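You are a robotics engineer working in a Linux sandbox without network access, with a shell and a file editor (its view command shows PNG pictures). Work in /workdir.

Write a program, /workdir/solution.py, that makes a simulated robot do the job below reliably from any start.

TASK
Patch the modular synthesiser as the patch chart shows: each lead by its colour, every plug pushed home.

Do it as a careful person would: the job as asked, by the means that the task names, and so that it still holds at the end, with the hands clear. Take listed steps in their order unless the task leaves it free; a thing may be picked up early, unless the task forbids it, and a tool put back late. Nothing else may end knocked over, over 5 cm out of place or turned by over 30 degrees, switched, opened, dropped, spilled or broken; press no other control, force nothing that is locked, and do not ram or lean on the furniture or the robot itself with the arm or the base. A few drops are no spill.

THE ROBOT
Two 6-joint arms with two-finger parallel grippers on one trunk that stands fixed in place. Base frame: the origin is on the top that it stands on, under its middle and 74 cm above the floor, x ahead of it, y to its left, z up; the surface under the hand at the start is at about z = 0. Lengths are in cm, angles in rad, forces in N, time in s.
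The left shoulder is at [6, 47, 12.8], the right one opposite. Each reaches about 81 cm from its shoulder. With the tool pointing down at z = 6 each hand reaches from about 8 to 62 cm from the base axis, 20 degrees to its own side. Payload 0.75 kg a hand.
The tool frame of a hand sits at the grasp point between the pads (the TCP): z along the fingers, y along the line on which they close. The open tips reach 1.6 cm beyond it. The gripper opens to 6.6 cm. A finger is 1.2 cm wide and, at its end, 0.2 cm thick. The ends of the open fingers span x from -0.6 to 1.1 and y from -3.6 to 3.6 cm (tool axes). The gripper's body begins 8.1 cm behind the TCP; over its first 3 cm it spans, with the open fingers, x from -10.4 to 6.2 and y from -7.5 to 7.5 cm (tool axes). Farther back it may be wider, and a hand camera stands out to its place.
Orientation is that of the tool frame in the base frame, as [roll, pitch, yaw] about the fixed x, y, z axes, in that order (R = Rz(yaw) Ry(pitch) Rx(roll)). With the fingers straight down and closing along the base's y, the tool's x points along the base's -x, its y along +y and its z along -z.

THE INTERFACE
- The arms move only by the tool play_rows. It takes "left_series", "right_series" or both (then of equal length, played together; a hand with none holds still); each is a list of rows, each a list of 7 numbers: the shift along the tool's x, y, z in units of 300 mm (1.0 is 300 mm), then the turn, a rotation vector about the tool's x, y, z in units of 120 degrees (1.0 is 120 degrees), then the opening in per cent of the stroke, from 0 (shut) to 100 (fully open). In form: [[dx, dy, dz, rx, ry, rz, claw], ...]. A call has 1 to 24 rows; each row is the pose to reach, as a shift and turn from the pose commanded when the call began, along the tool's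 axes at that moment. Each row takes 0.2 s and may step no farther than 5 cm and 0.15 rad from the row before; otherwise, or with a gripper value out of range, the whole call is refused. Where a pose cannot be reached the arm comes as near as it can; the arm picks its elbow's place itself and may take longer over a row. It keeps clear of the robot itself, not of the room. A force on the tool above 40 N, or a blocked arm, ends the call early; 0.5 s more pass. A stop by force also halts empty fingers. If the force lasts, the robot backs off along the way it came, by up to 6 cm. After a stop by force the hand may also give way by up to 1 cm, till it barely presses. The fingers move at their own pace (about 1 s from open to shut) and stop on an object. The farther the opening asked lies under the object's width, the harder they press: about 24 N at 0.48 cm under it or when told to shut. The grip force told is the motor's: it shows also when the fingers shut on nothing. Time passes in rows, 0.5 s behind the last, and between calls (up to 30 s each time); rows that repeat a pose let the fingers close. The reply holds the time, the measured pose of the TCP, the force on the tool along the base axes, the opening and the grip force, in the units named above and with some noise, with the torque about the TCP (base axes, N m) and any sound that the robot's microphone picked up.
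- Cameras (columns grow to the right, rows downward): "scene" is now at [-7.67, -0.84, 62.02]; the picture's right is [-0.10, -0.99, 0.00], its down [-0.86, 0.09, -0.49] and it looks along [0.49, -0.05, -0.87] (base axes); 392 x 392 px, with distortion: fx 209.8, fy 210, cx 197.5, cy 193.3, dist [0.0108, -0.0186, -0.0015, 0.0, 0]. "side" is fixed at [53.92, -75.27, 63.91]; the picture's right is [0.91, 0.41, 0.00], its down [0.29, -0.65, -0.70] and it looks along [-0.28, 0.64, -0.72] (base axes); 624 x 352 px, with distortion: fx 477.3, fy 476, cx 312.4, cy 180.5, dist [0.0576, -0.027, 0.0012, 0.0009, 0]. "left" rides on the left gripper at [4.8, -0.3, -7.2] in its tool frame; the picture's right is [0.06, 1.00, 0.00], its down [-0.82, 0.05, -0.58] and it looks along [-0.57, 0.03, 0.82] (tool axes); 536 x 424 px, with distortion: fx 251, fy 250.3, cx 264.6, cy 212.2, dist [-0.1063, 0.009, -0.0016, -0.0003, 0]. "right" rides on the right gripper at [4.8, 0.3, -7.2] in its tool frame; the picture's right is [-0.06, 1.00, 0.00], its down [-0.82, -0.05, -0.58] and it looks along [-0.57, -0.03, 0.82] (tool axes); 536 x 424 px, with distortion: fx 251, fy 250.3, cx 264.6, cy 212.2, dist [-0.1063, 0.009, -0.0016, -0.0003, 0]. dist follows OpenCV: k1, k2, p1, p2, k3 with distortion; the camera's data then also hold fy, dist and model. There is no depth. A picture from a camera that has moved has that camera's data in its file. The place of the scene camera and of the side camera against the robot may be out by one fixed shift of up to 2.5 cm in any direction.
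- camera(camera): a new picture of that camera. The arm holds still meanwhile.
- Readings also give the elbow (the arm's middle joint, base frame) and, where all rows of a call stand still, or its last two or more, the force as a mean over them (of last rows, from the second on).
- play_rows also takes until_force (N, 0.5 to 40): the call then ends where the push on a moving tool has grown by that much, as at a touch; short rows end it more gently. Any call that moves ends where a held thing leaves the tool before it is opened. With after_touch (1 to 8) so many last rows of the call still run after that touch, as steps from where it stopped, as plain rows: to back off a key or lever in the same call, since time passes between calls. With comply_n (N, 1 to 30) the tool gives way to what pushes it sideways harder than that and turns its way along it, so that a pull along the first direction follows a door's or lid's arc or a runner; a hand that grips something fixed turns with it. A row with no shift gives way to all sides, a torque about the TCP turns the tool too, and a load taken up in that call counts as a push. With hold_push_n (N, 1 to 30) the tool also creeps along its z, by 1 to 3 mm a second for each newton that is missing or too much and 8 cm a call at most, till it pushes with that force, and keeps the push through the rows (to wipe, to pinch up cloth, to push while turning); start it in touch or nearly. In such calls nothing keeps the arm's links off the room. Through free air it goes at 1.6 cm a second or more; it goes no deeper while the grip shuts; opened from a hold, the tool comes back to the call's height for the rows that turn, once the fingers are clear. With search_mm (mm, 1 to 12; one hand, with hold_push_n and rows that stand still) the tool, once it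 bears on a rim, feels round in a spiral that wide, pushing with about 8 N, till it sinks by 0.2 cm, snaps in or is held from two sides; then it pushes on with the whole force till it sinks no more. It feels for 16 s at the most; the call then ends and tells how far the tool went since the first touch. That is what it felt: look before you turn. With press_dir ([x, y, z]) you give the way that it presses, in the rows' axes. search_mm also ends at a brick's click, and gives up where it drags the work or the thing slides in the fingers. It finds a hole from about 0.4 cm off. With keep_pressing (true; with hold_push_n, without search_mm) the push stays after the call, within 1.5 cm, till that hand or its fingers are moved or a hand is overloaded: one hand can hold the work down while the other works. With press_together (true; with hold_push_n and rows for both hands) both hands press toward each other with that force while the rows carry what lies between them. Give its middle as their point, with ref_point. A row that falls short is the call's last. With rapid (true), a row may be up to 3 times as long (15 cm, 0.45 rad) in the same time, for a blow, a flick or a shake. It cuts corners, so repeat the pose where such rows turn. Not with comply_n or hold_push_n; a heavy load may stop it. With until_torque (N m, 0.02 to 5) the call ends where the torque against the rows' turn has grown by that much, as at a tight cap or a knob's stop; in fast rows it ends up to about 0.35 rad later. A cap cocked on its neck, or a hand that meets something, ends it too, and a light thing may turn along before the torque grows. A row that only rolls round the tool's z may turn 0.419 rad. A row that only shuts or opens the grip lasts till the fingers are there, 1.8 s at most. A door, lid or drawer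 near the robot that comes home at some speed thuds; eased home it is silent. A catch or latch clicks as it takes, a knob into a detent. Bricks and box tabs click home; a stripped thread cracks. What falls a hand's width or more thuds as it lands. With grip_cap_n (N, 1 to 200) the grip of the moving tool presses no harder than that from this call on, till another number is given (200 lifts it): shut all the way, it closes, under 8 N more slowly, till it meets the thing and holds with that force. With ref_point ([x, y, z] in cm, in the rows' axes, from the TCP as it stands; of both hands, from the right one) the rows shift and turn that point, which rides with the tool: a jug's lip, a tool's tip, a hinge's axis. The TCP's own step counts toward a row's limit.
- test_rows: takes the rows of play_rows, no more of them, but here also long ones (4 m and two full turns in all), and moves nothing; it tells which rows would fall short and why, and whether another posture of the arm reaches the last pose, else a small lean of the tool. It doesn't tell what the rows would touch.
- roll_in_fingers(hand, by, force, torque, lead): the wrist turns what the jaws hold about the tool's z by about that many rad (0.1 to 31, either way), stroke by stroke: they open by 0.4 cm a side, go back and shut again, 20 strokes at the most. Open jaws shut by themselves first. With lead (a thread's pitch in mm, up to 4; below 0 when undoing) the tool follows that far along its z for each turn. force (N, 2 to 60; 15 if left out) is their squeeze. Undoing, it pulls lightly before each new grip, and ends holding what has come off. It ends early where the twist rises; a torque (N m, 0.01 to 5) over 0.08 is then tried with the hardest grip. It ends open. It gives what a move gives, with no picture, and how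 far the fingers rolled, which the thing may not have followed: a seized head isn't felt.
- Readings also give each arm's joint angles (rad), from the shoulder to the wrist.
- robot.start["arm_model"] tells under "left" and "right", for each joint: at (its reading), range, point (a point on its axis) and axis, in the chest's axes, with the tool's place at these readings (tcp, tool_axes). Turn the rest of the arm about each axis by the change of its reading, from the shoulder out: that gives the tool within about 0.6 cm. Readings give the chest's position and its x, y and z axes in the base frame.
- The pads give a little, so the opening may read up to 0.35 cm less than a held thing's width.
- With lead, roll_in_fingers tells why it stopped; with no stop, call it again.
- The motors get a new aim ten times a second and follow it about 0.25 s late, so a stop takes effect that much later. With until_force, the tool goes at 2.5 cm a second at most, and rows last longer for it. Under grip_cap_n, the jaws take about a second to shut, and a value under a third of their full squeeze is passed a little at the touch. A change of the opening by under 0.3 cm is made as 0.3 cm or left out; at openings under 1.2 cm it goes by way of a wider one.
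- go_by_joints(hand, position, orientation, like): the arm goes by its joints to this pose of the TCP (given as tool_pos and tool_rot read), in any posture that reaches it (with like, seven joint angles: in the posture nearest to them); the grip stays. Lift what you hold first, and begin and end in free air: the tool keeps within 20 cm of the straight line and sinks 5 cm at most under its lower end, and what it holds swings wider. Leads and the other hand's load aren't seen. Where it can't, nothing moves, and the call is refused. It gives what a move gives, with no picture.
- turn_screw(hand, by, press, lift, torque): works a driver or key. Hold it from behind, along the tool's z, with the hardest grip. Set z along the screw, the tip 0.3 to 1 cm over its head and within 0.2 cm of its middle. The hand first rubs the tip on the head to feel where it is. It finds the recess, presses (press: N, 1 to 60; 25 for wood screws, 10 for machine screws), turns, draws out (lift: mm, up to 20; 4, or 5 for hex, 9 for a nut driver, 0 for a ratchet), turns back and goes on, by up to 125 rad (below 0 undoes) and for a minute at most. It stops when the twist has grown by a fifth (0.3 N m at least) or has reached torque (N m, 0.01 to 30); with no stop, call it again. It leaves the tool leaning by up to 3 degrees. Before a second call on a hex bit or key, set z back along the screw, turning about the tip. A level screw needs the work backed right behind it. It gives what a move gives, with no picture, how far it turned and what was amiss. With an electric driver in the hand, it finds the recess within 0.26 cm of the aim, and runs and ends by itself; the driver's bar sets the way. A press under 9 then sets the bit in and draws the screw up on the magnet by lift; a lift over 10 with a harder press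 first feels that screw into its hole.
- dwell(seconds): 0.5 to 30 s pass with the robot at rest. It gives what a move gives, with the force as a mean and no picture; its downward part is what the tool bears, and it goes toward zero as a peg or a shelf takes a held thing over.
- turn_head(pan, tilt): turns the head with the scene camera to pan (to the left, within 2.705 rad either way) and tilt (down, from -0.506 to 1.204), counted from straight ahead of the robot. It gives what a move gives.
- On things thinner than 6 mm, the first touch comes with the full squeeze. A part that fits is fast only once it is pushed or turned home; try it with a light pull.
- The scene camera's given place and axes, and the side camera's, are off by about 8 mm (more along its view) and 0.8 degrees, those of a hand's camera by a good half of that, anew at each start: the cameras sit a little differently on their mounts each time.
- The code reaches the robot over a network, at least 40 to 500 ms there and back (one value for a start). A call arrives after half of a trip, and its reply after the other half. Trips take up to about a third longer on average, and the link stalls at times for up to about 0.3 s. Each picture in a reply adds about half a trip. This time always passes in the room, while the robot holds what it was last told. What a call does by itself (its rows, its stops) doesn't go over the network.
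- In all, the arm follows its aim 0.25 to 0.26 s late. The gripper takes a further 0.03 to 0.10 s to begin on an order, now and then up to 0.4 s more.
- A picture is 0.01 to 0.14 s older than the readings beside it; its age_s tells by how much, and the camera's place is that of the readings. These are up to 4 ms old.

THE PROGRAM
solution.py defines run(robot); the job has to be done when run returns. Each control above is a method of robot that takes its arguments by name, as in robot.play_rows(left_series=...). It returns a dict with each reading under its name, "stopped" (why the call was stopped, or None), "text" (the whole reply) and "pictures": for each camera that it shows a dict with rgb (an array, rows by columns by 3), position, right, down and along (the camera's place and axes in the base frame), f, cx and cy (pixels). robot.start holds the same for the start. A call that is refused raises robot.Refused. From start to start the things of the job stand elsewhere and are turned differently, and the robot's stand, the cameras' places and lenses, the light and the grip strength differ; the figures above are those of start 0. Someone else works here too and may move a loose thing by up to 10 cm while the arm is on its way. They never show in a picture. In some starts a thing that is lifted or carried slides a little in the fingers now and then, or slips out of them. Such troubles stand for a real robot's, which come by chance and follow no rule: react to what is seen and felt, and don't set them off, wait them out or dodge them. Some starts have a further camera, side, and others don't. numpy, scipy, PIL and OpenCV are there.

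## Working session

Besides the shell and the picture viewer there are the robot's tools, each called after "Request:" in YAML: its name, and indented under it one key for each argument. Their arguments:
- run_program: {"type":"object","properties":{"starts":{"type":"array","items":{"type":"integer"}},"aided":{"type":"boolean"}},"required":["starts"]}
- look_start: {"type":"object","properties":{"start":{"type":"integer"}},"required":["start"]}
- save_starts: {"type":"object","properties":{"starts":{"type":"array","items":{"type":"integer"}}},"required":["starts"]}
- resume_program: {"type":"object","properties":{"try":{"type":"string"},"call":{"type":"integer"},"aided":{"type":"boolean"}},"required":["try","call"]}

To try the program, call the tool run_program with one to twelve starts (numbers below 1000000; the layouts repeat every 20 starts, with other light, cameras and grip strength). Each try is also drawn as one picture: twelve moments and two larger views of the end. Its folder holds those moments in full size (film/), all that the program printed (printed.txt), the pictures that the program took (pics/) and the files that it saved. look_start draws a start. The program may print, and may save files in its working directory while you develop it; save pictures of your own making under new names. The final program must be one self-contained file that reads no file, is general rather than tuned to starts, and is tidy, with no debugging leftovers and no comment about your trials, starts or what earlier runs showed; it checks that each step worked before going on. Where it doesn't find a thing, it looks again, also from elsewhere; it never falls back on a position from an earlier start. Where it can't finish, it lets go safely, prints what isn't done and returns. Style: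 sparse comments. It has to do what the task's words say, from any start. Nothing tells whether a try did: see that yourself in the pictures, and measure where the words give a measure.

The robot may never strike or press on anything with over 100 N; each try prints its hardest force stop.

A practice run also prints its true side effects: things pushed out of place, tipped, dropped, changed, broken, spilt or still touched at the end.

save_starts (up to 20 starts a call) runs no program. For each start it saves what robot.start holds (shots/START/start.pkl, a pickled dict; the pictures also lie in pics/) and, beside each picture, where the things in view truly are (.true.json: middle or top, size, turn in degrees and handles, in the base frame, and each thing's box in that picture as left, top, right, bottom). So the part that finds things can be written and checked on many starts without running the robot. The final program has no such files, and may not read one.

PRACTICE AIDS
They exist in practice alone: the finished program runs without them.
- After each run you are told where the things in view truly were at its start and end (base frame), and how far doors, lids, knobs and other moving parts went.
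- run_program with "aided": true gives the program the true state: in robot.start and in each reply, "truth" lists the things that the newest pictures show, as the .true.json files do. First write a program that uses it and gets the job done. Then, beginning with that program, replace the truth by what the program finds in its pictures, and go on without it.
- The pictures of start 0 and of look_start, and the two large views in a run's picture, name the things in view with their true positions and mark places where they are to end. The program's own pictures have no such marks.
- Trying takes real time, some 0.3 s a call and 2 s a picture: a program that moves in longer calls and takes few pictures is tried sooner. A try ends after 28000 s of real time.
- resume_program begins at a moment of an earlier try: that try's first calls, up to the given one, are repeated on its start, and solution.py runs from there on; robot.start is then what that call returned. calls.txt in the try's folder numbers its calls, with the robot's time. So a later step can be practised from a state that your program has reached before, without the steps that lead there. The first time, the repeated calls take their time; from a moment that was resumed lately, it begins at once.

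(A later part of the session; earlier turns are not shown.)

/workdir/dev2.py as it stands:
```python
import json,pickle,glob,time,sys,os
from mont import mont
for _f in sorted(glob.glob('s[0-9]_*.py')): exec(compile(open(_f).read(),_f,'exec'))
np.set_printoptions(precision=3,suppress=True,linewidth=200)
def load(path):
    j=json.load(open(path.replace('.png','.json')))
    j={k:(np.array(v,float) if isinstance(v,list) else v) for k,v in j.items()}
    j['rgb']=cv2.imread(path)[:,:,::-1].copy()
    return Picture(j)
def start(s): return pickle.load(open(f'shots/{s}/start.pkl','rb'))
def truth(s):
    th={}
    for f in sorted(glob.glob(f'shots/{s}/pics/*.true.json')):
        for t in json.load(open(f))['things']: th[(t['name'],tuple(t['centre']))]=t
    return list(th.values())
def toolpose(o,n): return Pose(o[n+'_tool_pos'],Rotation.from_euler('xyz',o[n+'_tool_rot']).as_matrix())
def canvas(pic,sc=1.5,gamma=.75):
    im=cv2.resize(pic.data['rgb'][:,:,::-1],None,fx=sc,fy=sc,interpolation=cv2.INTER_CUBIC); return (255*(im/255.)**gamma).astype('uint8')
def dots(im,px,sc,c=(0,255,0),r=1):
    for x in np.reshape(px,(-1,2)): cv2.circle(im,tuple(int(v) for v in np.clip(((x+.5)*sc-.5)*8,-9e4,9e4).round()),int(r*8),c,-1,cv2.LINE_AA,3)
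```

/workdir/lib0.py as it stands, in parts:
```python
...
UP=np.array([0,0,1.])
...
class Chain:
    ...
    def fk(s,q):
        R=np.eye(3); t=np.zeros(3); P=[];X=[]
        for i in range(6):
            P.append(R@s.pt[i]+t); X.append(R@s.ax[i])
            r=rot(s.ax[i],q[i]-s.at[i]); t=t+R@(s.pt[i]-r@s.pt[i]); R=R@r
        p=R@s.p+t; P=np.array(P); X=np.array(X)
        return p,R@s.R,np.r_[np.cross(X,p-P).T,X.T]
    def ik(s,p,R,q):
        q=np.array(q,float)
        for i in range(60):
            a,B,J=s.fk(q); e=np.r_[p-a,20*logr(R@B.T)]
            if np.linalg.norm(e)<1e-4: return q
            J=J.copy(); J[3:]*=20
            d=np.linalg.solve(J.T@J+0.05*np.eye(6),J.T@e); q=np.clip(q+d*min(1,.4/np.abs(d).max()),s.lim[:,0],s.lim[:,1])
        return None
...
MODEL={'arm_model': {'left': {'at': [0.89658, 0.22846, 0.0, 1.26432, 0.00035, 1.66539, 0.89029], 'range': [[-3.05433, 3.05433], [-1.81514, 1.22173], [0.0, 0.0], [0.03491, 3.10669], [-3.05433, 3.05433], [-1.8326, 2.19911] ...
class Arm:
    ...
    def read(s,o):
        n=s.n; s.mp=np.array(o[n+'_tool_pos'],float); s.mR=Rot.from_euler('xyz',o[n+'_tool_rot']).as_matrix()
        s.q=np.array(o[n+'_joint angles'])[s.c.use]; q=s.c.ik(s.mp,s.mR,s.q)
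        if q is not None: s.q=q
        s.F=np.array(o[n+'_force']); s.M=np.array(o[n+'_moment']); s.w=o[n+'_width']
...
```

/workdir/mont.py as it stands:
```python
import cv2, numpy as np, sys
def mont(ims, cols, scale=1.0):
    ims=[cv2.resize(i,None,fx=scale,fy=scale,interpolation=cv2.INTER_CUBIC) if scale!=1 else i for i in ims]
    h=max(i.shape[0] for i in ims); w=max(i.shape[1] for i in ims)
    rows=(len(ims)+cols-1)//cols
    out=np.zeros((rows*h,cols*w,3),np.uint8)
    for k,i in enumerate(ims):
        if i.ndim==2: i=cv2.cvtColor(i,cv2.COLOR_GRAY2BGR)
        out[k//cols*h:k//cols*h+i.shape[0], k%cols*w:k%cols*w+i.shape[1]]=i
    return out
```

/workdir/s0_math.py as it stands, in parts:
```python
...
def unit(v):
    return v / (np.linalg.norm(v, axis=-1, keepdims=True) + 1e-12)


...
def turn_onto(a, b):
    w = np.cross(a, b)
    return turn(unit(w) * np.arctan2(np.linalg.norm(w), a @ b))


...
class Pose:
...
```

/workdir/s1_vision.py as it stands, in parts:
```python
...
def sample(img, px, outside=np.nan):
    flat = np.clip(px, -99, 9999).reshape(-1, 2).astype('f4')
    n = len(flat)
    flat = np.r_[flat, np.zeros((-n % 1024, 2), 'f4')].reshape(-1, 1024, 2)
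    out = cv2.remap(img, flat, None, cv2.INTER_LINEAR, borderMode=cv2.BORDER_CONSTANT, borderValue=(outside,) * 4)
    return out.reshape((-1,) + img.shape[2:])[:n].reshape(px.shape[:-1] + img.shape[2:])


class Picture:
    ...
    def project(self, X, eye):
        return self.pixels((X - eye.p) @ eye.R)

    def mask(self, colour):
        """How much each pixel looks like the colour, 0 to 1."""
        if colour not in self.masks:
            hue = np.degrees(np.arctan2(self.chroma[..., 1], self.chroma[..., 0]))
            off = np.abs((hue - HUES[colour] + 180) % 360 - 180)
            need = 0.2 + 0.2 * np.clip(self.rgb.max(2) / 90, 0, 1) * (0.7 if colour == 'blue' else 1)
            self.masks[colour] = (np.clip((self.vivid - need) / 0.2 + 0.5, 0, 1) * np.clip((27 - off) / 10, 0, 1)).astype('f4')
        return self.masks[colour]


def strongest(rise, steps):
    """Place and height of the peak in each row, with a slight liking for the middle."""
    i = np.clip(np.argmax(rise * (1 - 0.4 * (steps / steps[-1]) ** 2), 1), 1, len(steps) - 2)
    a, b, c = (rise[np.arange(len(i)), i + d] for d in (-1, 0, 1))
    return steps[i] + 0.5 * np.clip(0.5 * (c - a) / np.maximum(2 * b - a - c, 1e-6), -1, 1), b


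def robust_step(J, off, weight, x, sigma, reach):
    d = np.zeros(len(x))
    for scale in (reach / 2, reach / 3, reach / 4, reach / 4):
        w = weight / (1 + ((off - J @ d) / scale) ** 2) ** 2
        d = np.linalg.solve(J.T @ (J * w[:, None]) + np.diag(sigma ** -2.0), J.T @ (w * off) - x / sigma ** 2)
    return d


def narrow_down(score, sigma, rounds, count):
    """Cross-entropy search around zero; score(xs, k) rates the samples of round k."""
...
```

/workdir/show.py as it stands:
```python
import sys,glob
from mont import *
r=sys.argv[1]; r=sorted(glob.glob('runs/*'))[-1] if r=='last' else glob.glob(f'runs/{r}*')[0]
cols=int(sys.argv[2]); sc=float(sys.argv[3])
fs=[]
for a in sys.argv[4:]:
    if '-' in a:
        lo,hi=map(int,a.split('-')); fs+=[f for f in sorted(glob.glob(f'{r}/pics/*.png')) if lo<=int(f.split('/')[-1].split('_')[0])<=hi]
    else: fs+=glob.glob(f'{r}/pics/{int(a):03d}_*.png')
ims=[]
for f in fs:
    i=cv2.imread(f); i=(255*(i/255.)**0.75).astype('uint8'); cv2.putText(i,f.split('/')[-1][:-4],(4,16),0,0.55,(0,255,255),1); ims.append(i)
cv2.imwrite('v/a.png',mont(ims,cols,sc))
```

View /workdir/start0/pics/000_scene.png

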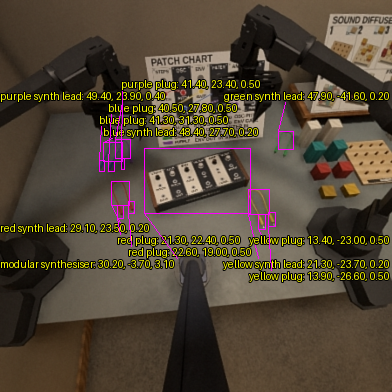

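View /workdir/start0/pics/000_side.png

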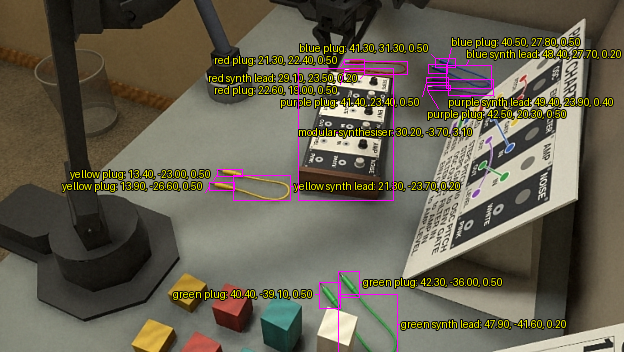

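```bash
cd /workdir && ls runs/*/ && ls runs/003_start0/pics runs/004_start0/pics | head -80 && cat runs/004_start0/printed.txt | cut -c1-400 && cat shots/0/pics/000_scene.true.json | head -c 2500
```

```text
runs/002_start0/:
calls.txt
film
film.png
log.pkl
pics
printed.txt
solution.py

runs/003_start0/:
calls.txt
film
film.png
log.pkl
pics
printed.txt
solution.py

runs/004_start0/:
calls.txt
film
film.png
log.pkl
pics
printed.txt
solution.py
runs/003_start0/pics:
000_left.json
000_left.png
000_right.json
000_right.png
000_scene.json
000_scene.png
000_side.json
000_side.png
037_left.json
037_left.png
039_left.json
039_left.png
040_right.json
040_right.png
042_left.json
042_left.png
045_left.json
045_left.png
046_right.json
046_right.png
048_left.json
048_left.png
050_left.json
050_left.png
051_right.json
051_right.png
054_left.json
054_left.png
055_right.json
055_right.png
057_right.json
057_right.png
058_scene.json
058_scene.png
059_side.json
059_side.png

runs/004_start0/pics:
062_left.json
062_left.png
064_left.json
064_left.png
067_left.json
067_left.png
069_left.json
069_left.png
070_right.json
070_right.png
072_left.json
072_left.png
073_right.json
073_right.png
076_left.json
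076_left.png
077_right.json
077_right.png
48.2 right at [19.86 -2.3  14.05] err [-0.14 -0.3   0.05] [-0.3  0.1  0.5] F [ 0.3 -5.8 -0.4] w 6.6 0.0 []
49.6 left at [25.24  8.53 26.01] err [-0.201 -0.167  1.31 ] [-1.2  0.3 -0.4] F [-0.3 -0.8  4. ] w 0.84 24.2 []
51.8 left at [25.72  8.35 13.92] err [ 0.279 -0.347  1.22 ] [-1.3  0.1 -0.1] F [-1.  -1.6  2.7] w 0.84 23.8 []
look 95 0.32 C [30.917 -4.52   4.824] tiptool [ 3.14  -0.309  4.083] tip-jack [-0.255 -1.456  4.315] axis [-0.002  0.046 -0.999]
53.9 left at [27.5   8.13 12.81] err [ 0.189 -0.289  1.234] [-1.4 -0.   0.1] F [ 0.2 -1.8  2.8] w 0.84 24.3 []
look 78 0.29 C [30.97  -4.548  5.04 ] tiptool [ 3.157 -0.346  4.097] tip-jack [ 0.495 -0.077  3.112] axis [ 0.015 -0.006 -1.   ]
55.7 left at [27.4   8.37 10.68] err [ 0.24  -0.437  1.2  ] [-1.7 -0.1  0. ] F [ 0.  -1.   3.5] w 0.84 24.2 []
look 83 0.3 C [31.066 -4.449  4.901] tiptool [ 3.124 -0.33   4.069] tip-jack [ 0.173 -0.129  1.107] axis [ 0.009 -0.004 -1.   ]
57.8 left at [27.51  8.55 10.58] err [ 0.276 -0.405  1.209] [-1.7 -0.1 -0. ] F [-0.5  0.2  2.7] w 0.84 24.0 []
look 84 0.31 C [31.103 -4.454  4.946] tiptool [ 3.099 -0.336  4.049] tip-jack [-0.028 -0.01   1.047] axis [-0.003 -0.    -1.   ]
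59.6 left at [27.62  8.48 10.54] err [ 0.484 -0.371  3.665] [-1.3 -0.9 -0.5] F [ 0.2 -1.4  1.1] w 0.84 24.1 ["stopped in row 5 (left hand): the force on the tool changed by as much as was asked; the commanded pose now lies on the row's line, as far along as the tool got"]
look 86 0.32 C [31.086 -4.439  4.919] tiptool [ 3.129 -0.334  4.074] tip-jack [0.071 0.135 1.046] axis [-0.01   0.017 -1.   ]
75.2 left at [26.64  7.77  8.68] err [-0.98 -0.71 -1.86] [ 0.4 -0.3  4.2] F [-0.1 -0.4  2.3] w 0.84 24.2 ['the left tool went since the first touch: [-0.94, -0.73, -1.79]', 'stopped in row 6 (left hand): it sank and bears again, or is held from two sides; the commanded pose is now the measured one']
t: 75.2
left_tool_pos: [26.64, 7.77, 8.68]
left_tool_rot: [-3.105, 0.853, -3.054]
left_force: [-0.1, -0.4, 2.3]
left_mean force: [-0.31, 1.55, 9.54]
left_moment: [-0.04, 0.19, -0.07]
left_width: 0.84
left_finger_force: 24.2
left_joint angles: [1.431, 0.34, 0.0, 1.843, -0.988, 1.114, 2.039]
left_elbow: [8.21, 31.49, 39.09]
right_tool_pos: [19.99, -2.16, 14.12]
right_tool_rot: [-3.135, 0.954, -2.433]
right_force: [-1.2, 0.1, 0.1]
right_mean force: [0.05, -0.16, -0.42]
right_moment: [0.03, 0.04, 0.03]
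right_width: 6.6
right_finger_force: 0.2
right_joint angles: [1.527, 0.11, 0.0, 2.037, -1.272, 0.681, 1.751]
right_elbow: [6.41, -37.78, 41.99]
left joints allow a turn about the tool's z of: [5.061, -0.873]
the left tool went since the first touch: [-0.94, -0.73, -1.79]
chest position: [-0.01, 0.02, 12.79]
chest axes: [[1.0, 0.0, 0.0], [0.0, 1.0, 0.0], [0.0, 0.0, 1.0]]
head pan, tilt: [-0.101, 1.054]
stopped in row 6 (left hand): it sank and bears again, or is held from two sides; the commanded pose is now the measured one
look 85 0.29 C [31.475 -4.385  4.766] tiptool [ 3.108 -0.335  4.056] tip-jack [ 0.361 -1.217 -0.658] axis [-0.019  0.035 -0.999]
[{'name': 'red plug', 'centre': [24.8, 7.9, 5.5], 'size': [1.0, 1.0, 5.0], 'yaw': 131.0, 'tilt': 90, 'foot_top_z': [4.8, 6.1]}, {'name': 'red plug', 'centre': [28.8, 8.5, 7.4], 'size': [1.0, 1.0, 5.0], 'yaw': 84.0, 'tilt': 18, 'foot_top_z': [4.8, 9.9]}]
{"time_s": 0.0, "things": [{"name": "red synth lead", "centre": [29.1, 23.5, 0.2], "corners": [[23.4, 23.2, 0.5], [24.8, 19.9, 0.5], [33.5, 23.5, 0.2], [32.6, 26.2, 0.2]], "top_z": 0.5, "box": [111, 181, 129, 205]}, {"name": "red plug", "centre": [21.3, 22.4, 0.5], "size": [1.0, 1.0, 5.0], "yaw": 112.0, "tilt": 90, "foot_top_z": [0.0, 1.0], "box": [117, 205, 123, 218]}, {"name": "red plug", "centre": [22.6, 19.0, 0.5], "size": [1.0, 1.0, 5.0], "yaw": 112.0, "tilt": 90, "foot_top_z": [0.0, 1.0], "box": [128, 201, 134, 213]}, {"name": "yellow synth lead", "centre": [21.3, -23.7, 0.2], "corners": [[15.7, -22.7, 0.5], [16.2, -26.3, 0.5], [25.4, -24.3, 0.2], [24.7, -21.3, 0.2]], "top_z": 0.5, "box": [248, 189, 269, 214]}, {"name": "yellow plug", "centre": [13.4, -23.0, 0.5], "size": [1.0, 1.0, 5.0], "yaw": 98.0, "tilt": 90, "foot_top_z": [0.0, 1.0], "box": [258, 214, 265, 229]}, {"name":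 "yellow plug", "centre": [13.9, -26.6, 0.5], "size": [1.0, 1.0, 5.0], "yaw": 98.0, "tilt": 90, "foot_top_z": [0.0, 1.0], "box": [268, 212, 275, 226]}, {"name": "blue synth lead", "centre": [48.4, 27.7, 0.2], "corners": [[42.7, 27.3, 0.5], [51.5, 25.1, 0.2], [52.5, 28.3, 0.2], [43.6, 30.8, 0.5]], "top_z": 0.5, "box": [103, 142, 122, 161]}, {"name": "blue plug", "centre": [41.3, 31.3, 0.5], "size": [1.0, 1.0, 5.0], "yaw": 77.0, "tilt": 90, "foot_top_z": [0.0, 1.0], "box": [99, 160, 104, 171]}, {"name": "blue plug", "centre": [40.5, 27.8, 0.5], "size": [1.0, 1.0, 5.0], "yaw": 76.0, "tilt": 90, "foot_top_z": [0.0, 1.0], "box": [108, 161, 114, 171]}, {"name": "green synth lead", "centre": [47.9, -41.6, 0.2], "corners": [[42.4, -40.3, 0.5], [50.5, -44.9, 0.2], [51.9, -42.0, 0.2], [44.3, -37.2, 0.5]], "top_z": 0.5, "box": [278, 131, 293, 149]}, {"name": "green plug", "centre": [42.3, -36.0, 0.5], "size": [1.0, 1.0, 5.0], "yaw": 58.0, "tilt": 90, "foot_top_z": [0.0, 1.0]}, {"name": "green plug", "centre": [40.4, -39.1, 0.5], "size": [1.0, 1.0, 5.0], "yaw": 58.0, "tilt": 90, "foot_top_z": [0.0, 1.0]}, {"name": "purple synth lead", "centre": [49.4, 23.9, 0.4], "corners": [[43.7, 24.0, 0.5], [44.7, 20.9, 0.5], [53.6, 24.0, 0.3], [52.8, 26.6, 0.6]], "top_z": 0.7, "box": [115, 139, 130, 158]}, {"name": "purple plug", "centre": [41.4, 23.4, 0.5], "size": [1.0, 1.0, 5.0], "yaw": 105.0, "tilt": 89, "foot_top_z": [-0.1, 1.1], "box": [121, 158, 124, 169]}, {"name": "purple plug", "centre": [42.5, 20.3, 0.5], "size": [1.0, 1.0, 5.0], "yaw": 104.0, "tilt": 90, "foot_top_z": [-0.1, 1.0]}, {"name": 
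```

```bash
cd /workdir && python3 show.py 003 3 1 37 39 40 42 45 46 48 50 51 && cp v/a.png v/b.png && python3 show.py 004 3 1 62-77
```

```text
(no output)
```

View /workdir/v/b.png

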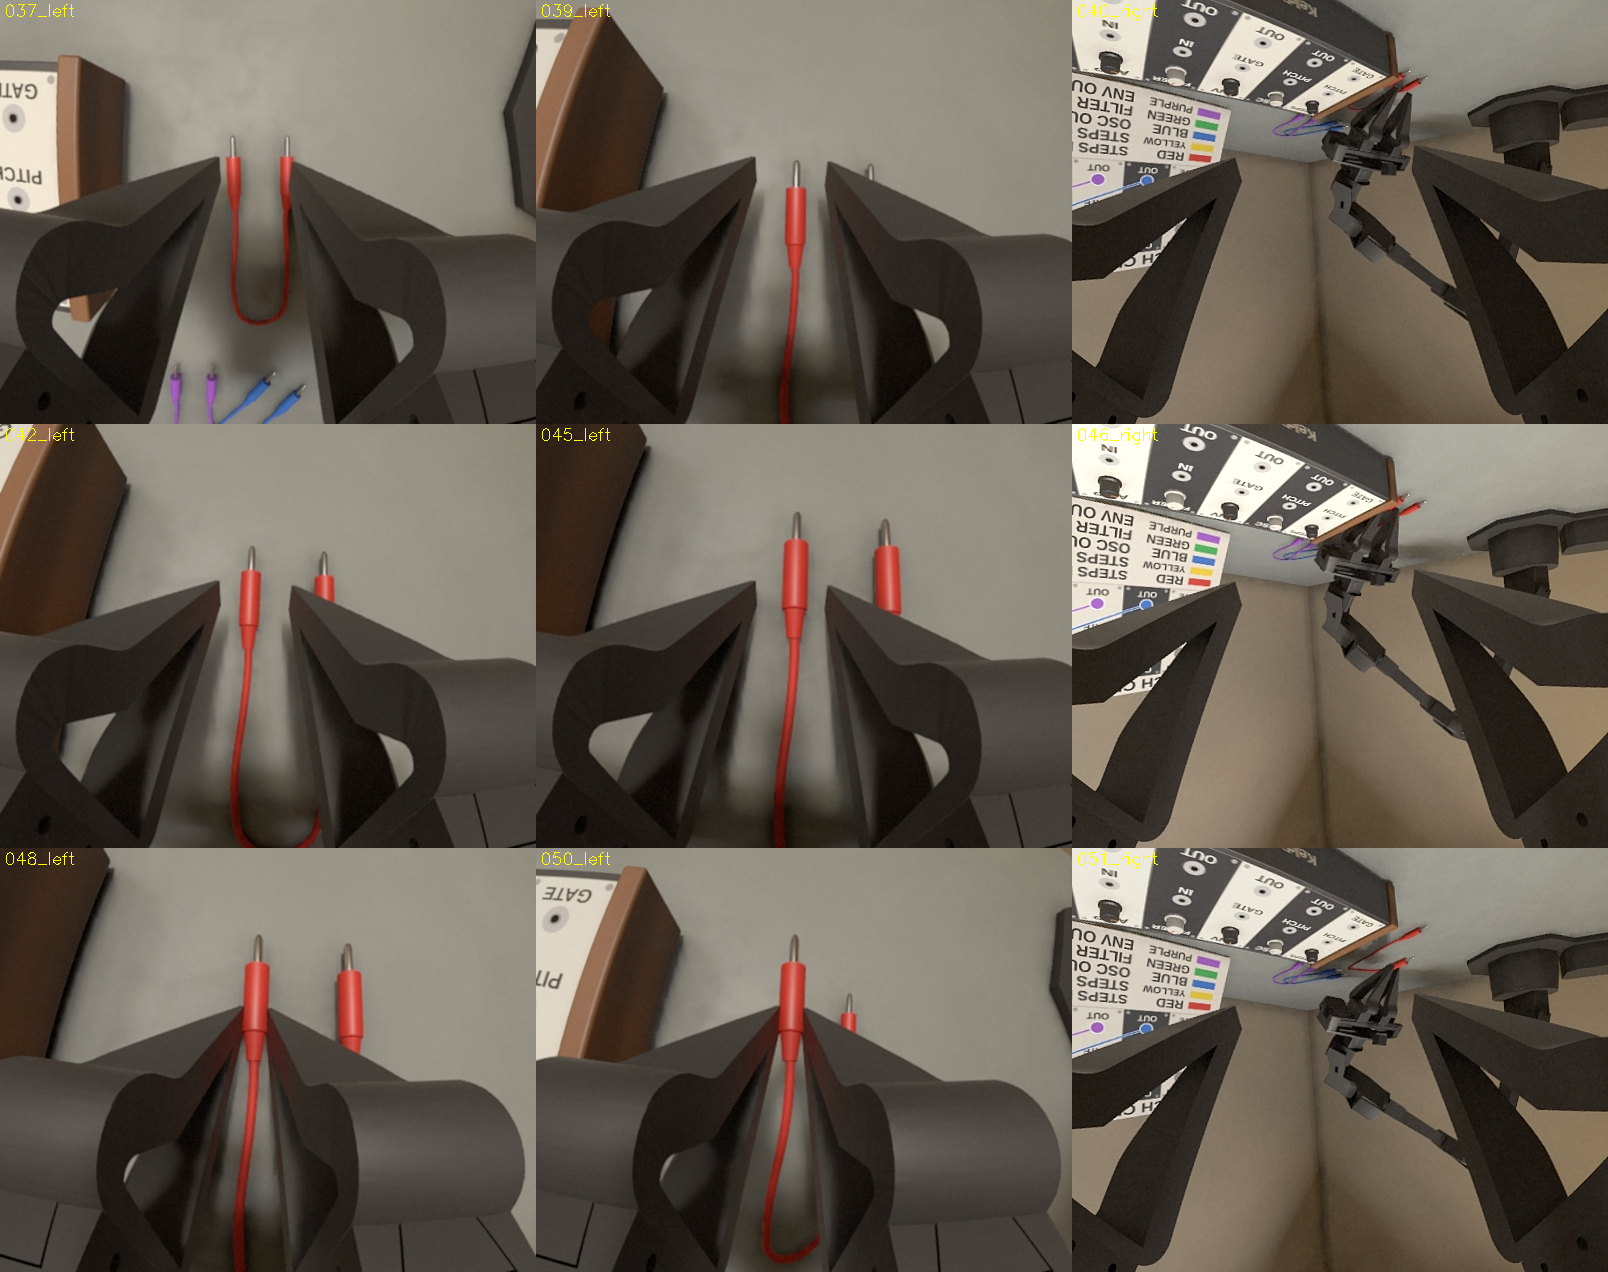

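View /workdir/v/a.png

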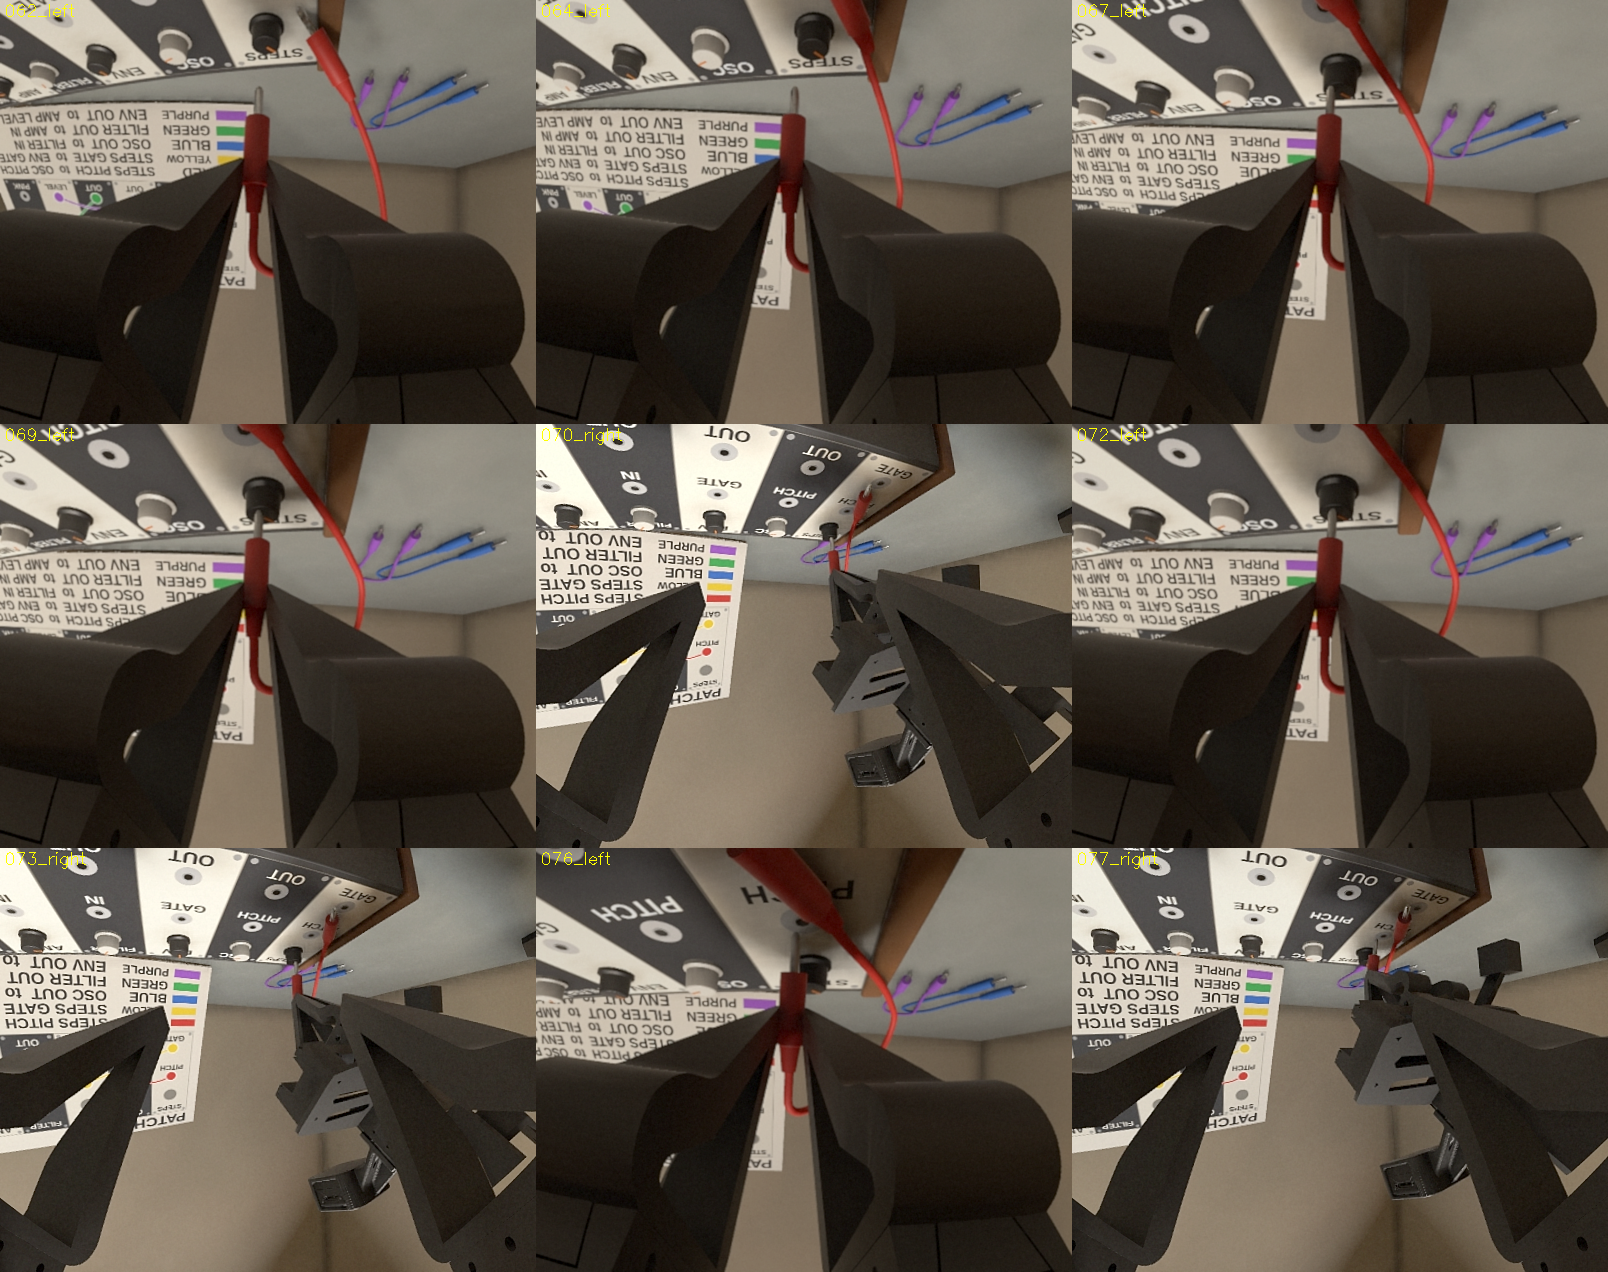

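```bash
cd /workdir && cat > t2.py <<'E'
exec(open('lib0.py').read())
C={n:Chain(MODEL,n) for n in ('left','right')}
rows=[]
for r in ('002','003','004'):
    L=pickle.load(open(f'runs/{r}_start0/log.pkl','rb'))
    for e in L:
        if 'n' not in e or e['o']['stopped'] or 'out of reach' in e['o']['text']: continue
        n=e['n']; o=e['o']; c=C[n]; q=np.array(o[n+'_joint angles'])[c.use]
        mp=np.array(o[n+'_tool_pos']); mR=Rot.from_euler('xyz',o[n+'_tool_rot']).as_matrix()
        q=c.ik(mp,mR,q); qc=c.ik(e['p'],e['R'],q)
        if q is None or qc is None: continue
        J=c.fk(q)[2].copy(); J[:3]/=100
        F=np.array(o.get(n+'_mean force',o[n+'_force']))
        tau=J.T@np.r_[o[n+'_force'],o[n+'_moment']]
        rows.append((qc-q,tau)); print(r,n[0],(qc-q)*1000,tau, mp)
D=np.array([r[0] for r in rows]); T=np.array([r[1] for r in rows])
for j in range(6):
    k=np.polyfit(D[:,j],T[:,j],1); print(j,k,np.corrcoef(D[:,j],T[:,j])[0,1])
E
python3 t2.py | cut -c1-190
```

```text
003 l [  2.646 -12.365  -8.65    1.914   3.377  -8.445] [ 0.379  0.234 -0.886 -0.092 -0.584  0.043] [23.97 14.02 15.21]
003 l [  5.607  -4.198 -16.02   -2.855   9.076  -0.247] [-0.611  0.46   1.682  0.287  0.641 -0.053] [23.86 14.05 15.12]
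003 l [  0.991  -6.386 -12.055   0.487  -0.365   0.807] [-0.807  0.247  1.981  0.342  0.981 -0.045] [23.74 13.86 15.13]
003 l [  3.132  -3.992 -10.843  -9.707  -2.349   9.63 ] [-0.728  0.164  1.741  0.264  0.849 -0.06 ] [23.63 13.79 15.06]
003 l [  3.5    -2.761 -12.653  -8.571   0.23    3.129] [-0.496 -0.338  0.949  0.236  0.716  0.03 ] [23.54 13.64 14.97]
003 l [ -0.2   -10.921  -4.773 -11.804  -4.724   7.222] [0.036 0.216 0.521 0.221 0.275 0.034] [23.54 13.6  14.99]
003 l [ -4.57  -18.438  -1.832  -4.893  -5.587   0.446] [ 0.945  0.171 -2.106 -0.369 -1.171  0.005] [23.58 13.57 14.98]
003 l [ -2.809 -21.298   3.475  -5.755  -8.405   1.983] [ 0.973  0.34  -2.042 -0.291 -1.226  0.055] [23.76 13.66 15.13]
003 l [ -0.203 -18.157   2.407 -10.336  -4.228  -1.037] [ 1.105  0.538 -1.715 -0.179 -1.205  0.035] [23.85 13.84 15.24]
003 l [ -0.548 -17.633  -2.292  -6.999  -0.506   2.278] [ 0.884 -0.079 -2.292 -0.409 -1.125  0.035] [23.91 14.04 15.22]
003 l [ -3.147 -21.127   0.803  -6.19   -5.068  -3.043] [ 1.137  0.302 -1.86  -0.17  -1.156  0.065] [23.96 14.14 15.29]
003 l [ -1.902 -21.277   1.373  -2.816  -5.521   3.076] [ 1.13   0.433 -1.75  -0.299 -1.16  -0.021] [24.12 14.3  15.42]
003 l [ -0.732 -19.51   -0.777  -8.871   1.83   -2.994] [ 0.743  0.5   -1.27  -0.07  -0.844  0.075] [24.11 14.43 15.42]
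003 l [ -2.414 -16.947  -4.236  -2.28   -0.037  -8.468] [ 1.092  0.153 -2.28  -0.314 -1.279  0.067] [24.19 14.67 15.54]
003 l [ -2.859 -21.384   0.552  -4.174  -2.39   -5.386] [ 0.567  0.469 -1.693 -0.308 -1.134  0.049] [24.27 14.73 15.6 ]
003 l [ -3.683 -20.072  -1.172  -1.195  -3.251  -6.821] [ 0.864  0.435 -1.689 -0.277 -1.25   0.017] [24.27 14.77 15.62]
003 l [ -3.491 -19.621  -2.765  -0.419  -2.435  -7.889] [ 0.774  0.414 -1.53  -0.226 -1.169  0.02 ] [24.27 14.8  15.59]
003 l [ -3.072 -19.361  -3.035  -0.405  -2.129  -7.61 ] [ 0.563  0.265 -1.478 -0.241 -1.058  0.084] [24.28 14.81 15.59]
003 l [ -0.217 -11.549 -10.421   2.438   3.468  -4.235] [-0.271  0.198 -0.09  -0.086 -0.082  0.015] [24.25 14.81 15.57]
003 l [  0.279  -4.122 -16.152   3.089   2.068  -3.831] [-0.74   0.44   2.126  0.462  0.825 -0.022] [24.18 14.86 15.57]
003 l [  3.437  -4.732 -12.434   0.308   3.416   2.189] [-0.987  0.199  2.076  0.332  0.988 -0.035] [24.19 14.64 15.57]
003 l [  1.15   -3.815 -14.639  -0.845   1.639   0.538] [-0.754  0.365  1.94   0.321  0.809 -0.065] [24.03 14.54 15.44]
003 l [  3.576  -6.612 -11.942  -3.972   3.534   4.117] [-0.486  0.234  1.886  0.358  0.79  -0.07 ] [24.   14.32 15.32]
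003 l [  0.407  -5.939 -13.527  -4.109   3.057  -0.997] [-0.704  0.27   1.952  0.378  0.865 -0.034] [23.81 14.16 15.21]
003 l [  1.161  -0.908 -18.701  -4.534   6.392   0.851] [-0.366  0.675  2.144  0.541  0.816 -0.001] [23.7  14.11 15.13]
003 l [ -3.022  -1.423 -20.437   2.513   4.186 -10.49 ] [-0.827  0.033  2.006  0.559  0.989  0.098] [23.56 13.94 15.05]
003 l [ -0.424 -17.502   0.393 -13.877  -2.905   7.742] [ 0.831  0.411 -1.807 -0.241 -1.117  0.047] [23.87 14.04 15.24]
003 l [ -1.168 -17.944  -0.857  -7.698  -3.637   2.954] [ 0.462  0.126 -1.84  -0.363 -1.098  0.048] [23.91 14.05 15.25]
003 r [ -1.235   1.924   0.694   4.898 -14.314 -11.908] [ 0.52  -0.544 -1.733 -0.24  -0.428  0.013] [15.2  -8.13 18.1 ]
003 l [-5.534 -5.251 -9.693  7.482  8.746 -2.491] [ 0.399  0.163  1.546 -0.16   0.772 -0.028] [21.84 19.15  9.53]
003 l [ -1.648   0.841 -18.026   3.203   8.133   0.134] [ 1.087  0.188  2.146 -0.39   1.122 -0.041] [22.62 17.99  3.63]
003 l [ -4.001   6.951 -25.879  -1.615  11.574  -3.286] [ 0.58   0.341  2.029 -0.343  0.892  0.038] [24.27 19.24  3.71]
003 l [ -0.614  -0.964   2.12    3.279  -3.546 -13.591] [ 0.159 -0.158  0.319  0.05   0.148  0.024] [24.61 19.14  1.14]
003 l [  0.44  -18.988  -0.249   0.625  -3.163 -10.866] [-0.112  1.523  0.683 -0.346 -0.72   0.037] [24.49 19.23  6.55]
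003 l [  2.74   -2.545  13.528  -5.809 -11.063   6.342] [-0.118 -0.497 -0.17  -0.074  0.001  0.002] [24.09 11.95 18.26]
003 l [ -1.606 -27.764  10.697   1.386 -14.995   1.753] [-0.08   1.397  1.155  0.477 -0.174  0.029] [23.99 11.63 31.32]
004 r [ -0.432  12.195 -11.488  -7.038   5.515  14.   ] [-0.778  0.064  1.717  0.43   0.601  0.013] [19.86 -2.3  14.05]
004 l [ -2.786  12.795  30.19  -10.751 -11.206  21.243] [ 0.159 -1.41  -1.294 -0.454 -0.021  0.005] [25.24  8.53 26.01]
004 l [ 7.574 17.918 20.851 -7.192 -1.06  21.319] [ 0.552 -0.922 -1.008 -0.281 -0.016 -0.026] [25.72  8.35 13.92]
004 l [ 4.658 19.744 16.977 -8.116 -2.948 14.484] [ 0.249 -1.162 -1.321 -0.411 -0.192  0.034] [27.5   8.13 12.81]
004 l [ 5.618 19.107 17.493 -6.234  1.374 11.247] [ 0.034 -1.366 -1.172 -0.413  0.181  0.032] [27.4   8.37 10.68]
004 l [ 6.446 20.507 15.35  -4.215  2.991 11.149] [ 0.089 -1.116 -0.678 -0.169  0.153  0.05 ] [27.51  8.55 10.58]
0 [-96.372   0.18 ] -0.45707063821044774
1 [-36.166  -0.149] -0.7677098498862301
2 [-86.682  -0.339] -0.6323126250426042
3 [10.128 -0.012] 0.15598948233046572
4 [76.192 -0.05 ] 0.5306578402461982
5 [-1.361  0.015] -0.2667463288922276
```

```bash
cd /workdir && cat > t3.py <<'E'
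from mont import *
ims=[]
for f,x,y in [('003_start0/pics/039_left',260,215),('003_start0/pics/045_left',260,155),('003_start0/pics/048_left',258,155),('004_start0/pics/069_left',258,155),('004_start0/pics/070_right',298,150)]:
    i=cv2.imread('runs/'+f+'.png'); i=(255*(i/255.)**0.7).astype('uint8')
    ims.append(cv2.resize(i[y-80:y+80,x-25:x+25],None,fx=6,fy=6,interpolation=cv2.INTER_NEAREST))
cv2.imwrite('v/a.png',mont(ims,5))
E
python3 t3.py
```

```text
(no output)
```

View /workdir/v/a.png

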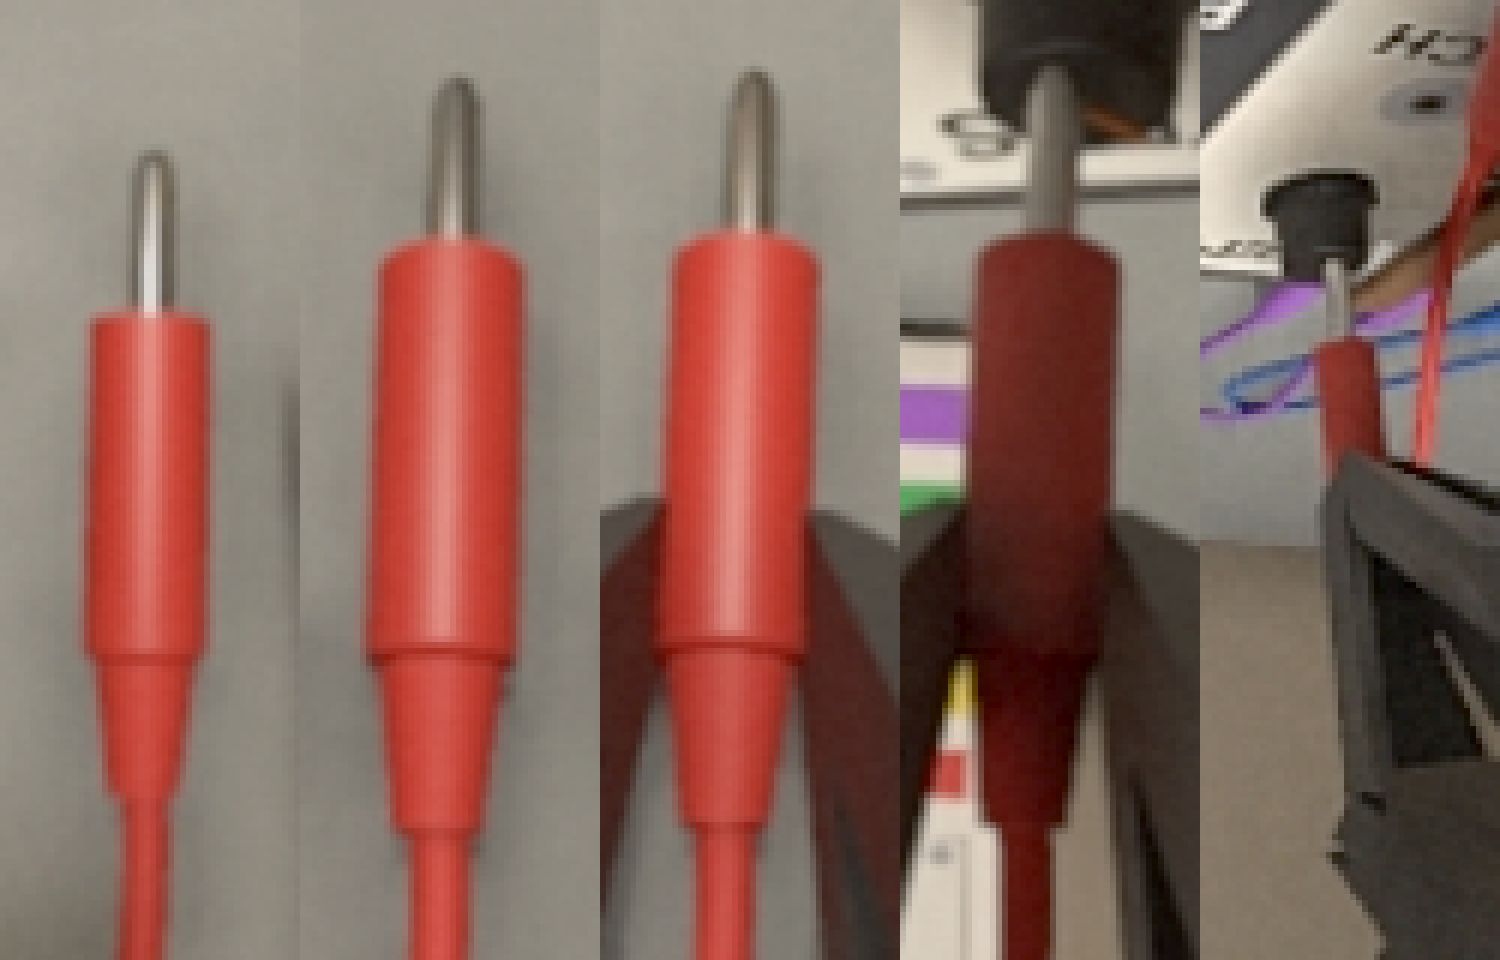

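```bash
cd /workdir && cat > s2_plug.py <<'E'


# ---------------------------------------------------------------- plugs, by their silhouettes
# A plug's pose has its origin on the body's front face and its z toward the tip.

PIN, BODY, RELIEF, RADIUS = 1.4, 2.6, 1.0, 0.5


def plug_profile():
    """Rows of height, radius, side, angle on the front rim (0 for flanks) and whether it is coloured."""
    rows = []
    for side in (-1, 1):
        rows += [(z, RADIUS, side, 0, 1) for z in np.linspace(-0.12, 0.1 - BODY, 14)]
        rows += [(-BODY - k * RELIEF, 0.41 - 0.15 * k, side, 0, 1) for k in np.linspace(0.15, 0.9, 5)]
        rows += [(z - BODY - RELIEF, 0.18, side, 0, 1) for z in (-0.2, -0.4)]
        rows += [(0, RADIUS, side, a, 1) for a in (0.5, 0.65, 0.8, 0.95)]
        rows += [(z, 0.175, side, 0, 0) for z in np.linspace(0.3, 0.95, 5)]
    return np.array(rows).T


PLUG_Z, PLUG_R, PLUG_SIDE, PLUG_RIM, PLUG_DYED = plug_profile()


def plug_at(middle, axis):
    axis = unit(axis)
    return Pose(middle + axis * BODY / 2, turn_onto(UP * np.sign(axis[2] + 1e-9), axis) @ np.diag([1, 1, 1] if axis[2] >= 0 else [1, -1, -1]))


def middle_of(plug):
    return plug @ [0, 0, -BODY / 2]


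def silhouette(face, axis, eye):
    """Points of the outline as seen from the eye, and their outward normals."""
    face, axis = face[..., None, :], axis[..., None, :]
    ahead = ((eye.p - face) * axis).sum(-1)
    aside = eye.p - face - ahead[..., None] * axis
    graze = np.arccos(np.clip(PLUG_R / np.linalg.norm(aside, axis=-1), 0, 1))
    angle = (PLUG_SIDE * np.where(PLUG_RIM == 0, graze, np.where(ahead < 0, PLUG_RIM, np.pi - PLUG_RIM)))[..., None]
    radial = np.cos(angle) * unit(aside) + np.sin(angle) * np.cross(axis, unit(aside))
    return face + PLUG_Z[:, None] * axis + PLUG_R[:, None] * radial, np.where(PLUG_RIM[:, None] == 0, radial, axis)


def fit_plug(colour, views, guess, shift, swing, floor=None):
    """The plug's pose near the guess and, for each (picture, eye), the share of its outline that was met."""
    sigma = np.r_[np.broadcast_to(shift, 3), np.broadcast_to(swing, 2)].astype(float)
    dyed = PLUG_DYED > 0

    def place(x):
        axis = unit(guess.R[:, 2] + x[..., 3:] @ guess.R[:, :2].T)
        return middle_of(guess) + x[..., :3] @ guess.R.T + axis * BODY / 2, axis

    def contrast(xs, k):
        total, width = 0, max(0.5 * 0.65 ** k, 0.1)
        for pic, eye in views:
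            P, N = (a[:, dyed] for a in silhouette(*place(xs), eye))
            inner = sample(pic.mask(colour), pic.project(P - N * np.minimum(width, PLUG_R[dyed, None]), eye), 0)
            outer = sample(pic.mask(colour), pic.project(P + N * width, eye), 0)
            total = total + (inner - outer).sum(1)
        return total

    x = narrow_down(contrast, sigma, 6, 400)
    for reach in (4, 3, 2, 1.5, 1.5):
        parts = []
        for pic, eye in views:
            P, N = silhouette(*place(x), eye)
            px = pic.project(P, eye)
            n = unit(pic.project(P + 0.02 * N, eye) - px)
            s = np.arange(-reach - 1, reach + 1.1, 0.5)
            line = px[:, None] + s[None, :, None] * n[:, None]
            tint = sample(pic.mask(colour), line, 0)
            weight = dyed * np.clip(2 * (tint[:, 0] - tint[:, -1]) - 0.5, 0, 1)
            if reach > 2:
                off, _ = strongest(tint[:, :-4] - tint[:, 4:], s[2:-2])
            else:
                rgb = np.nan_to_num(sample(pic.rgb, line))
                off, height = strongest(np.linalg.norm(rgb[:, 4:] - rgb[:, :-4], axis=2), s[2:-2])
                weight = np.where(dyed, weight, 0.5 * (floor is None or P[:, 2] > floor)) * np.clip(height / 30, 0, 1)
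            J = np.stack([((pic.project(silhouette(*place(x + e), eye)[0], eye) - px) * n).sum(1) for e in np.eye(5) * 1e-4], 1)
            parts.append((J * 1e4, off, weight * 2))
        d = robust_step(*(np.concatenate(c) for c in zip(*parts)), x, sigma, reach + 1)
        x = x + d
    face, axis = place(x)
    shares = [float(((w > 0.3) & (np.abs(off - J @ d) < 1))[dyed].mean()) for J, off, w in parts]
    return Pose(face, turn_onto(guess.R[:, 2], axis) @ guess.R), shares


def thick_spots(pic, colour, radius):
    """Middles and ends, in pixels, of the colour's patches that hold a disc of this radius."""
    depth = cv2.distanceTransform((pic.mask(colour) > 0.5).astype('u1'), cv2.DIST_L2, 5)
    count, labels = cv2.connectedComponents((depth > radius).astype('u1'))
    spots = []
    for k in range(1, count):
        px = np.argwhere(labels == k)[:, ::-1].astype(float)
        if len(px) > 2 * radius:
            along = np.linalg.svd(px - px.mean(0), full_matrices=False)[2][0]
            spots.append((len(px), px.mean(0), px.mean(0) + along * radius))
    return [spot[1:] for spot in sorted(spots, key=lambda spot: -spot[0])]
E
python3 - <<'E'
s=open('/workdir/s1_vision.py').read()
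s=s.replace('''    def mask(self, colour):''','''    def ray(self, px, eye):
        d = self.data
        K = np.array([[d['f'], 0, d['cx']], [0, d['fy'], d['cy']], [0, 0, 1]])
        return eye.R @ unit(np.r_[cv2.undistortPoints(np.reshape(px, (1, 1, 2)).astype(float), K, np.array(d['dist'], float))[0, 0], 1])

    def on_level(self, px, eye, height):
        ray = self.ray(px, eye)
        return eye.p + ray * (height - eye.p[2]) / min(ray[2], -0.05)

    def mask(self, colour):''')
open('/workdir/s1_vision.py','w').write(s)
E
cat > t4.py <<'E'
exec(open('dev2.py').read())
def draw(pic,eye,pl,sc=4,w=40,h=75):
    P,N=silhouette(pl.p,pl.R[:,2],eye); px=pic.project(P,eye); im=canvas(pic,sc); dots(im,px,sc); dots(im,pic.project(pl@[0,0,PIN],eye),sc,(255,255,0),2)
    c=(pic.project(pl@[0,0,-1.1],eye)*sc).astype(int); im=cv2.copyMakeBorder(im,400,400,400,400,0); c+=400
    return im[c[1]-h*sc:c[1]+h*sc,c[0]-w*sc:c[0]+w*sc]
ims=[]
for f in ('037','039','042','045','048'):
    pic=load(f'runs/003_start0/pics/{f}_left.png'); eye=pic.pose; dist=(eye.p[2]-.5)/-eye.R[2,2]
    for a,b in thick_spots(pic,'red',.3*250/dist)[:2]:
        m=pic.on_level(a,eye,.5); ax=unit(pic.on_level(b,eye,.5)-m); best=None; t=time.time()
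        for sg in (1,-1):
            pl,sh=fit_plug('red',[(pic,eye)],plug_at(m,sg*ax),.7,.1)
            if best is None or sh[0]>best[1][0]: best=pl,sh
            print('   ',sg,sh)
        pl,sh=best; print(f,dist,pl@[0,0,-1.1],pl.R[:,2],sh,time.time()-t); ims.append(draw(pic,eye,pl))
cv2.imwrite('v/a.png',mont(ims,5))
E
python3 t4.py
```

```text
    1 [0.5]
    -1 [0.98]
037 18.12546270962011 [22.499 17.357 -0.046] [-0.918 -0.396 -0.024] [0.98] 0.059725284576416016
    1 [0.32]
    -1 [0.7]
037 18.12546270962011 [20.977 20.864 -0.141] [-0.924 -0.383 -0.004] [0.7] 0.06274104118347168
    1 [0.5]
    -1 [0.98]
039 11.798445517454915 [22.534 17.925  0.122] [-0.914 -0.405 -0.024] [0.98] 0.057036638259887695
    1 [0.5]
    -1 [0.98]
042 11.881097902466282 [22.511 17.822  0.02 ] [-0.913 -0.405 -0.038] [0.98] 0.058868408203125
    1 [0.32]
    -1 [0.4]
042 11.881097902466282 [20.912 21.347 -0.189] [-0.878 -0.479  0.022] [0.4] 0.056433916091918945
    1 [0.5]
    -1 [0.96]
045 9.317361096913586 [22.41  17.894  0.106] [-0.913 -0.406 -0.032] [0.96] 0.05860567092895508
    1 [0.7]
    -1 [0.7]
045 9.317361096913586 [20.703 21.447 -0.277] [-0.91  -0.415  0.008] [0.7] 0.05722951889038086
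    1 [0.28]
    -1 [0.32]
048 9.33099299460073 [23.929 18.01   0.453] [-0.973  0.223 -0.058] [0.32] 0.05818963050842285
    1 [0.74]
    -1 [0.74]
048 9.33099299460073 [20.731 21.44  -0.245] [-0.912 -0.41  -0.008] [0.74] 0.055908203125
```

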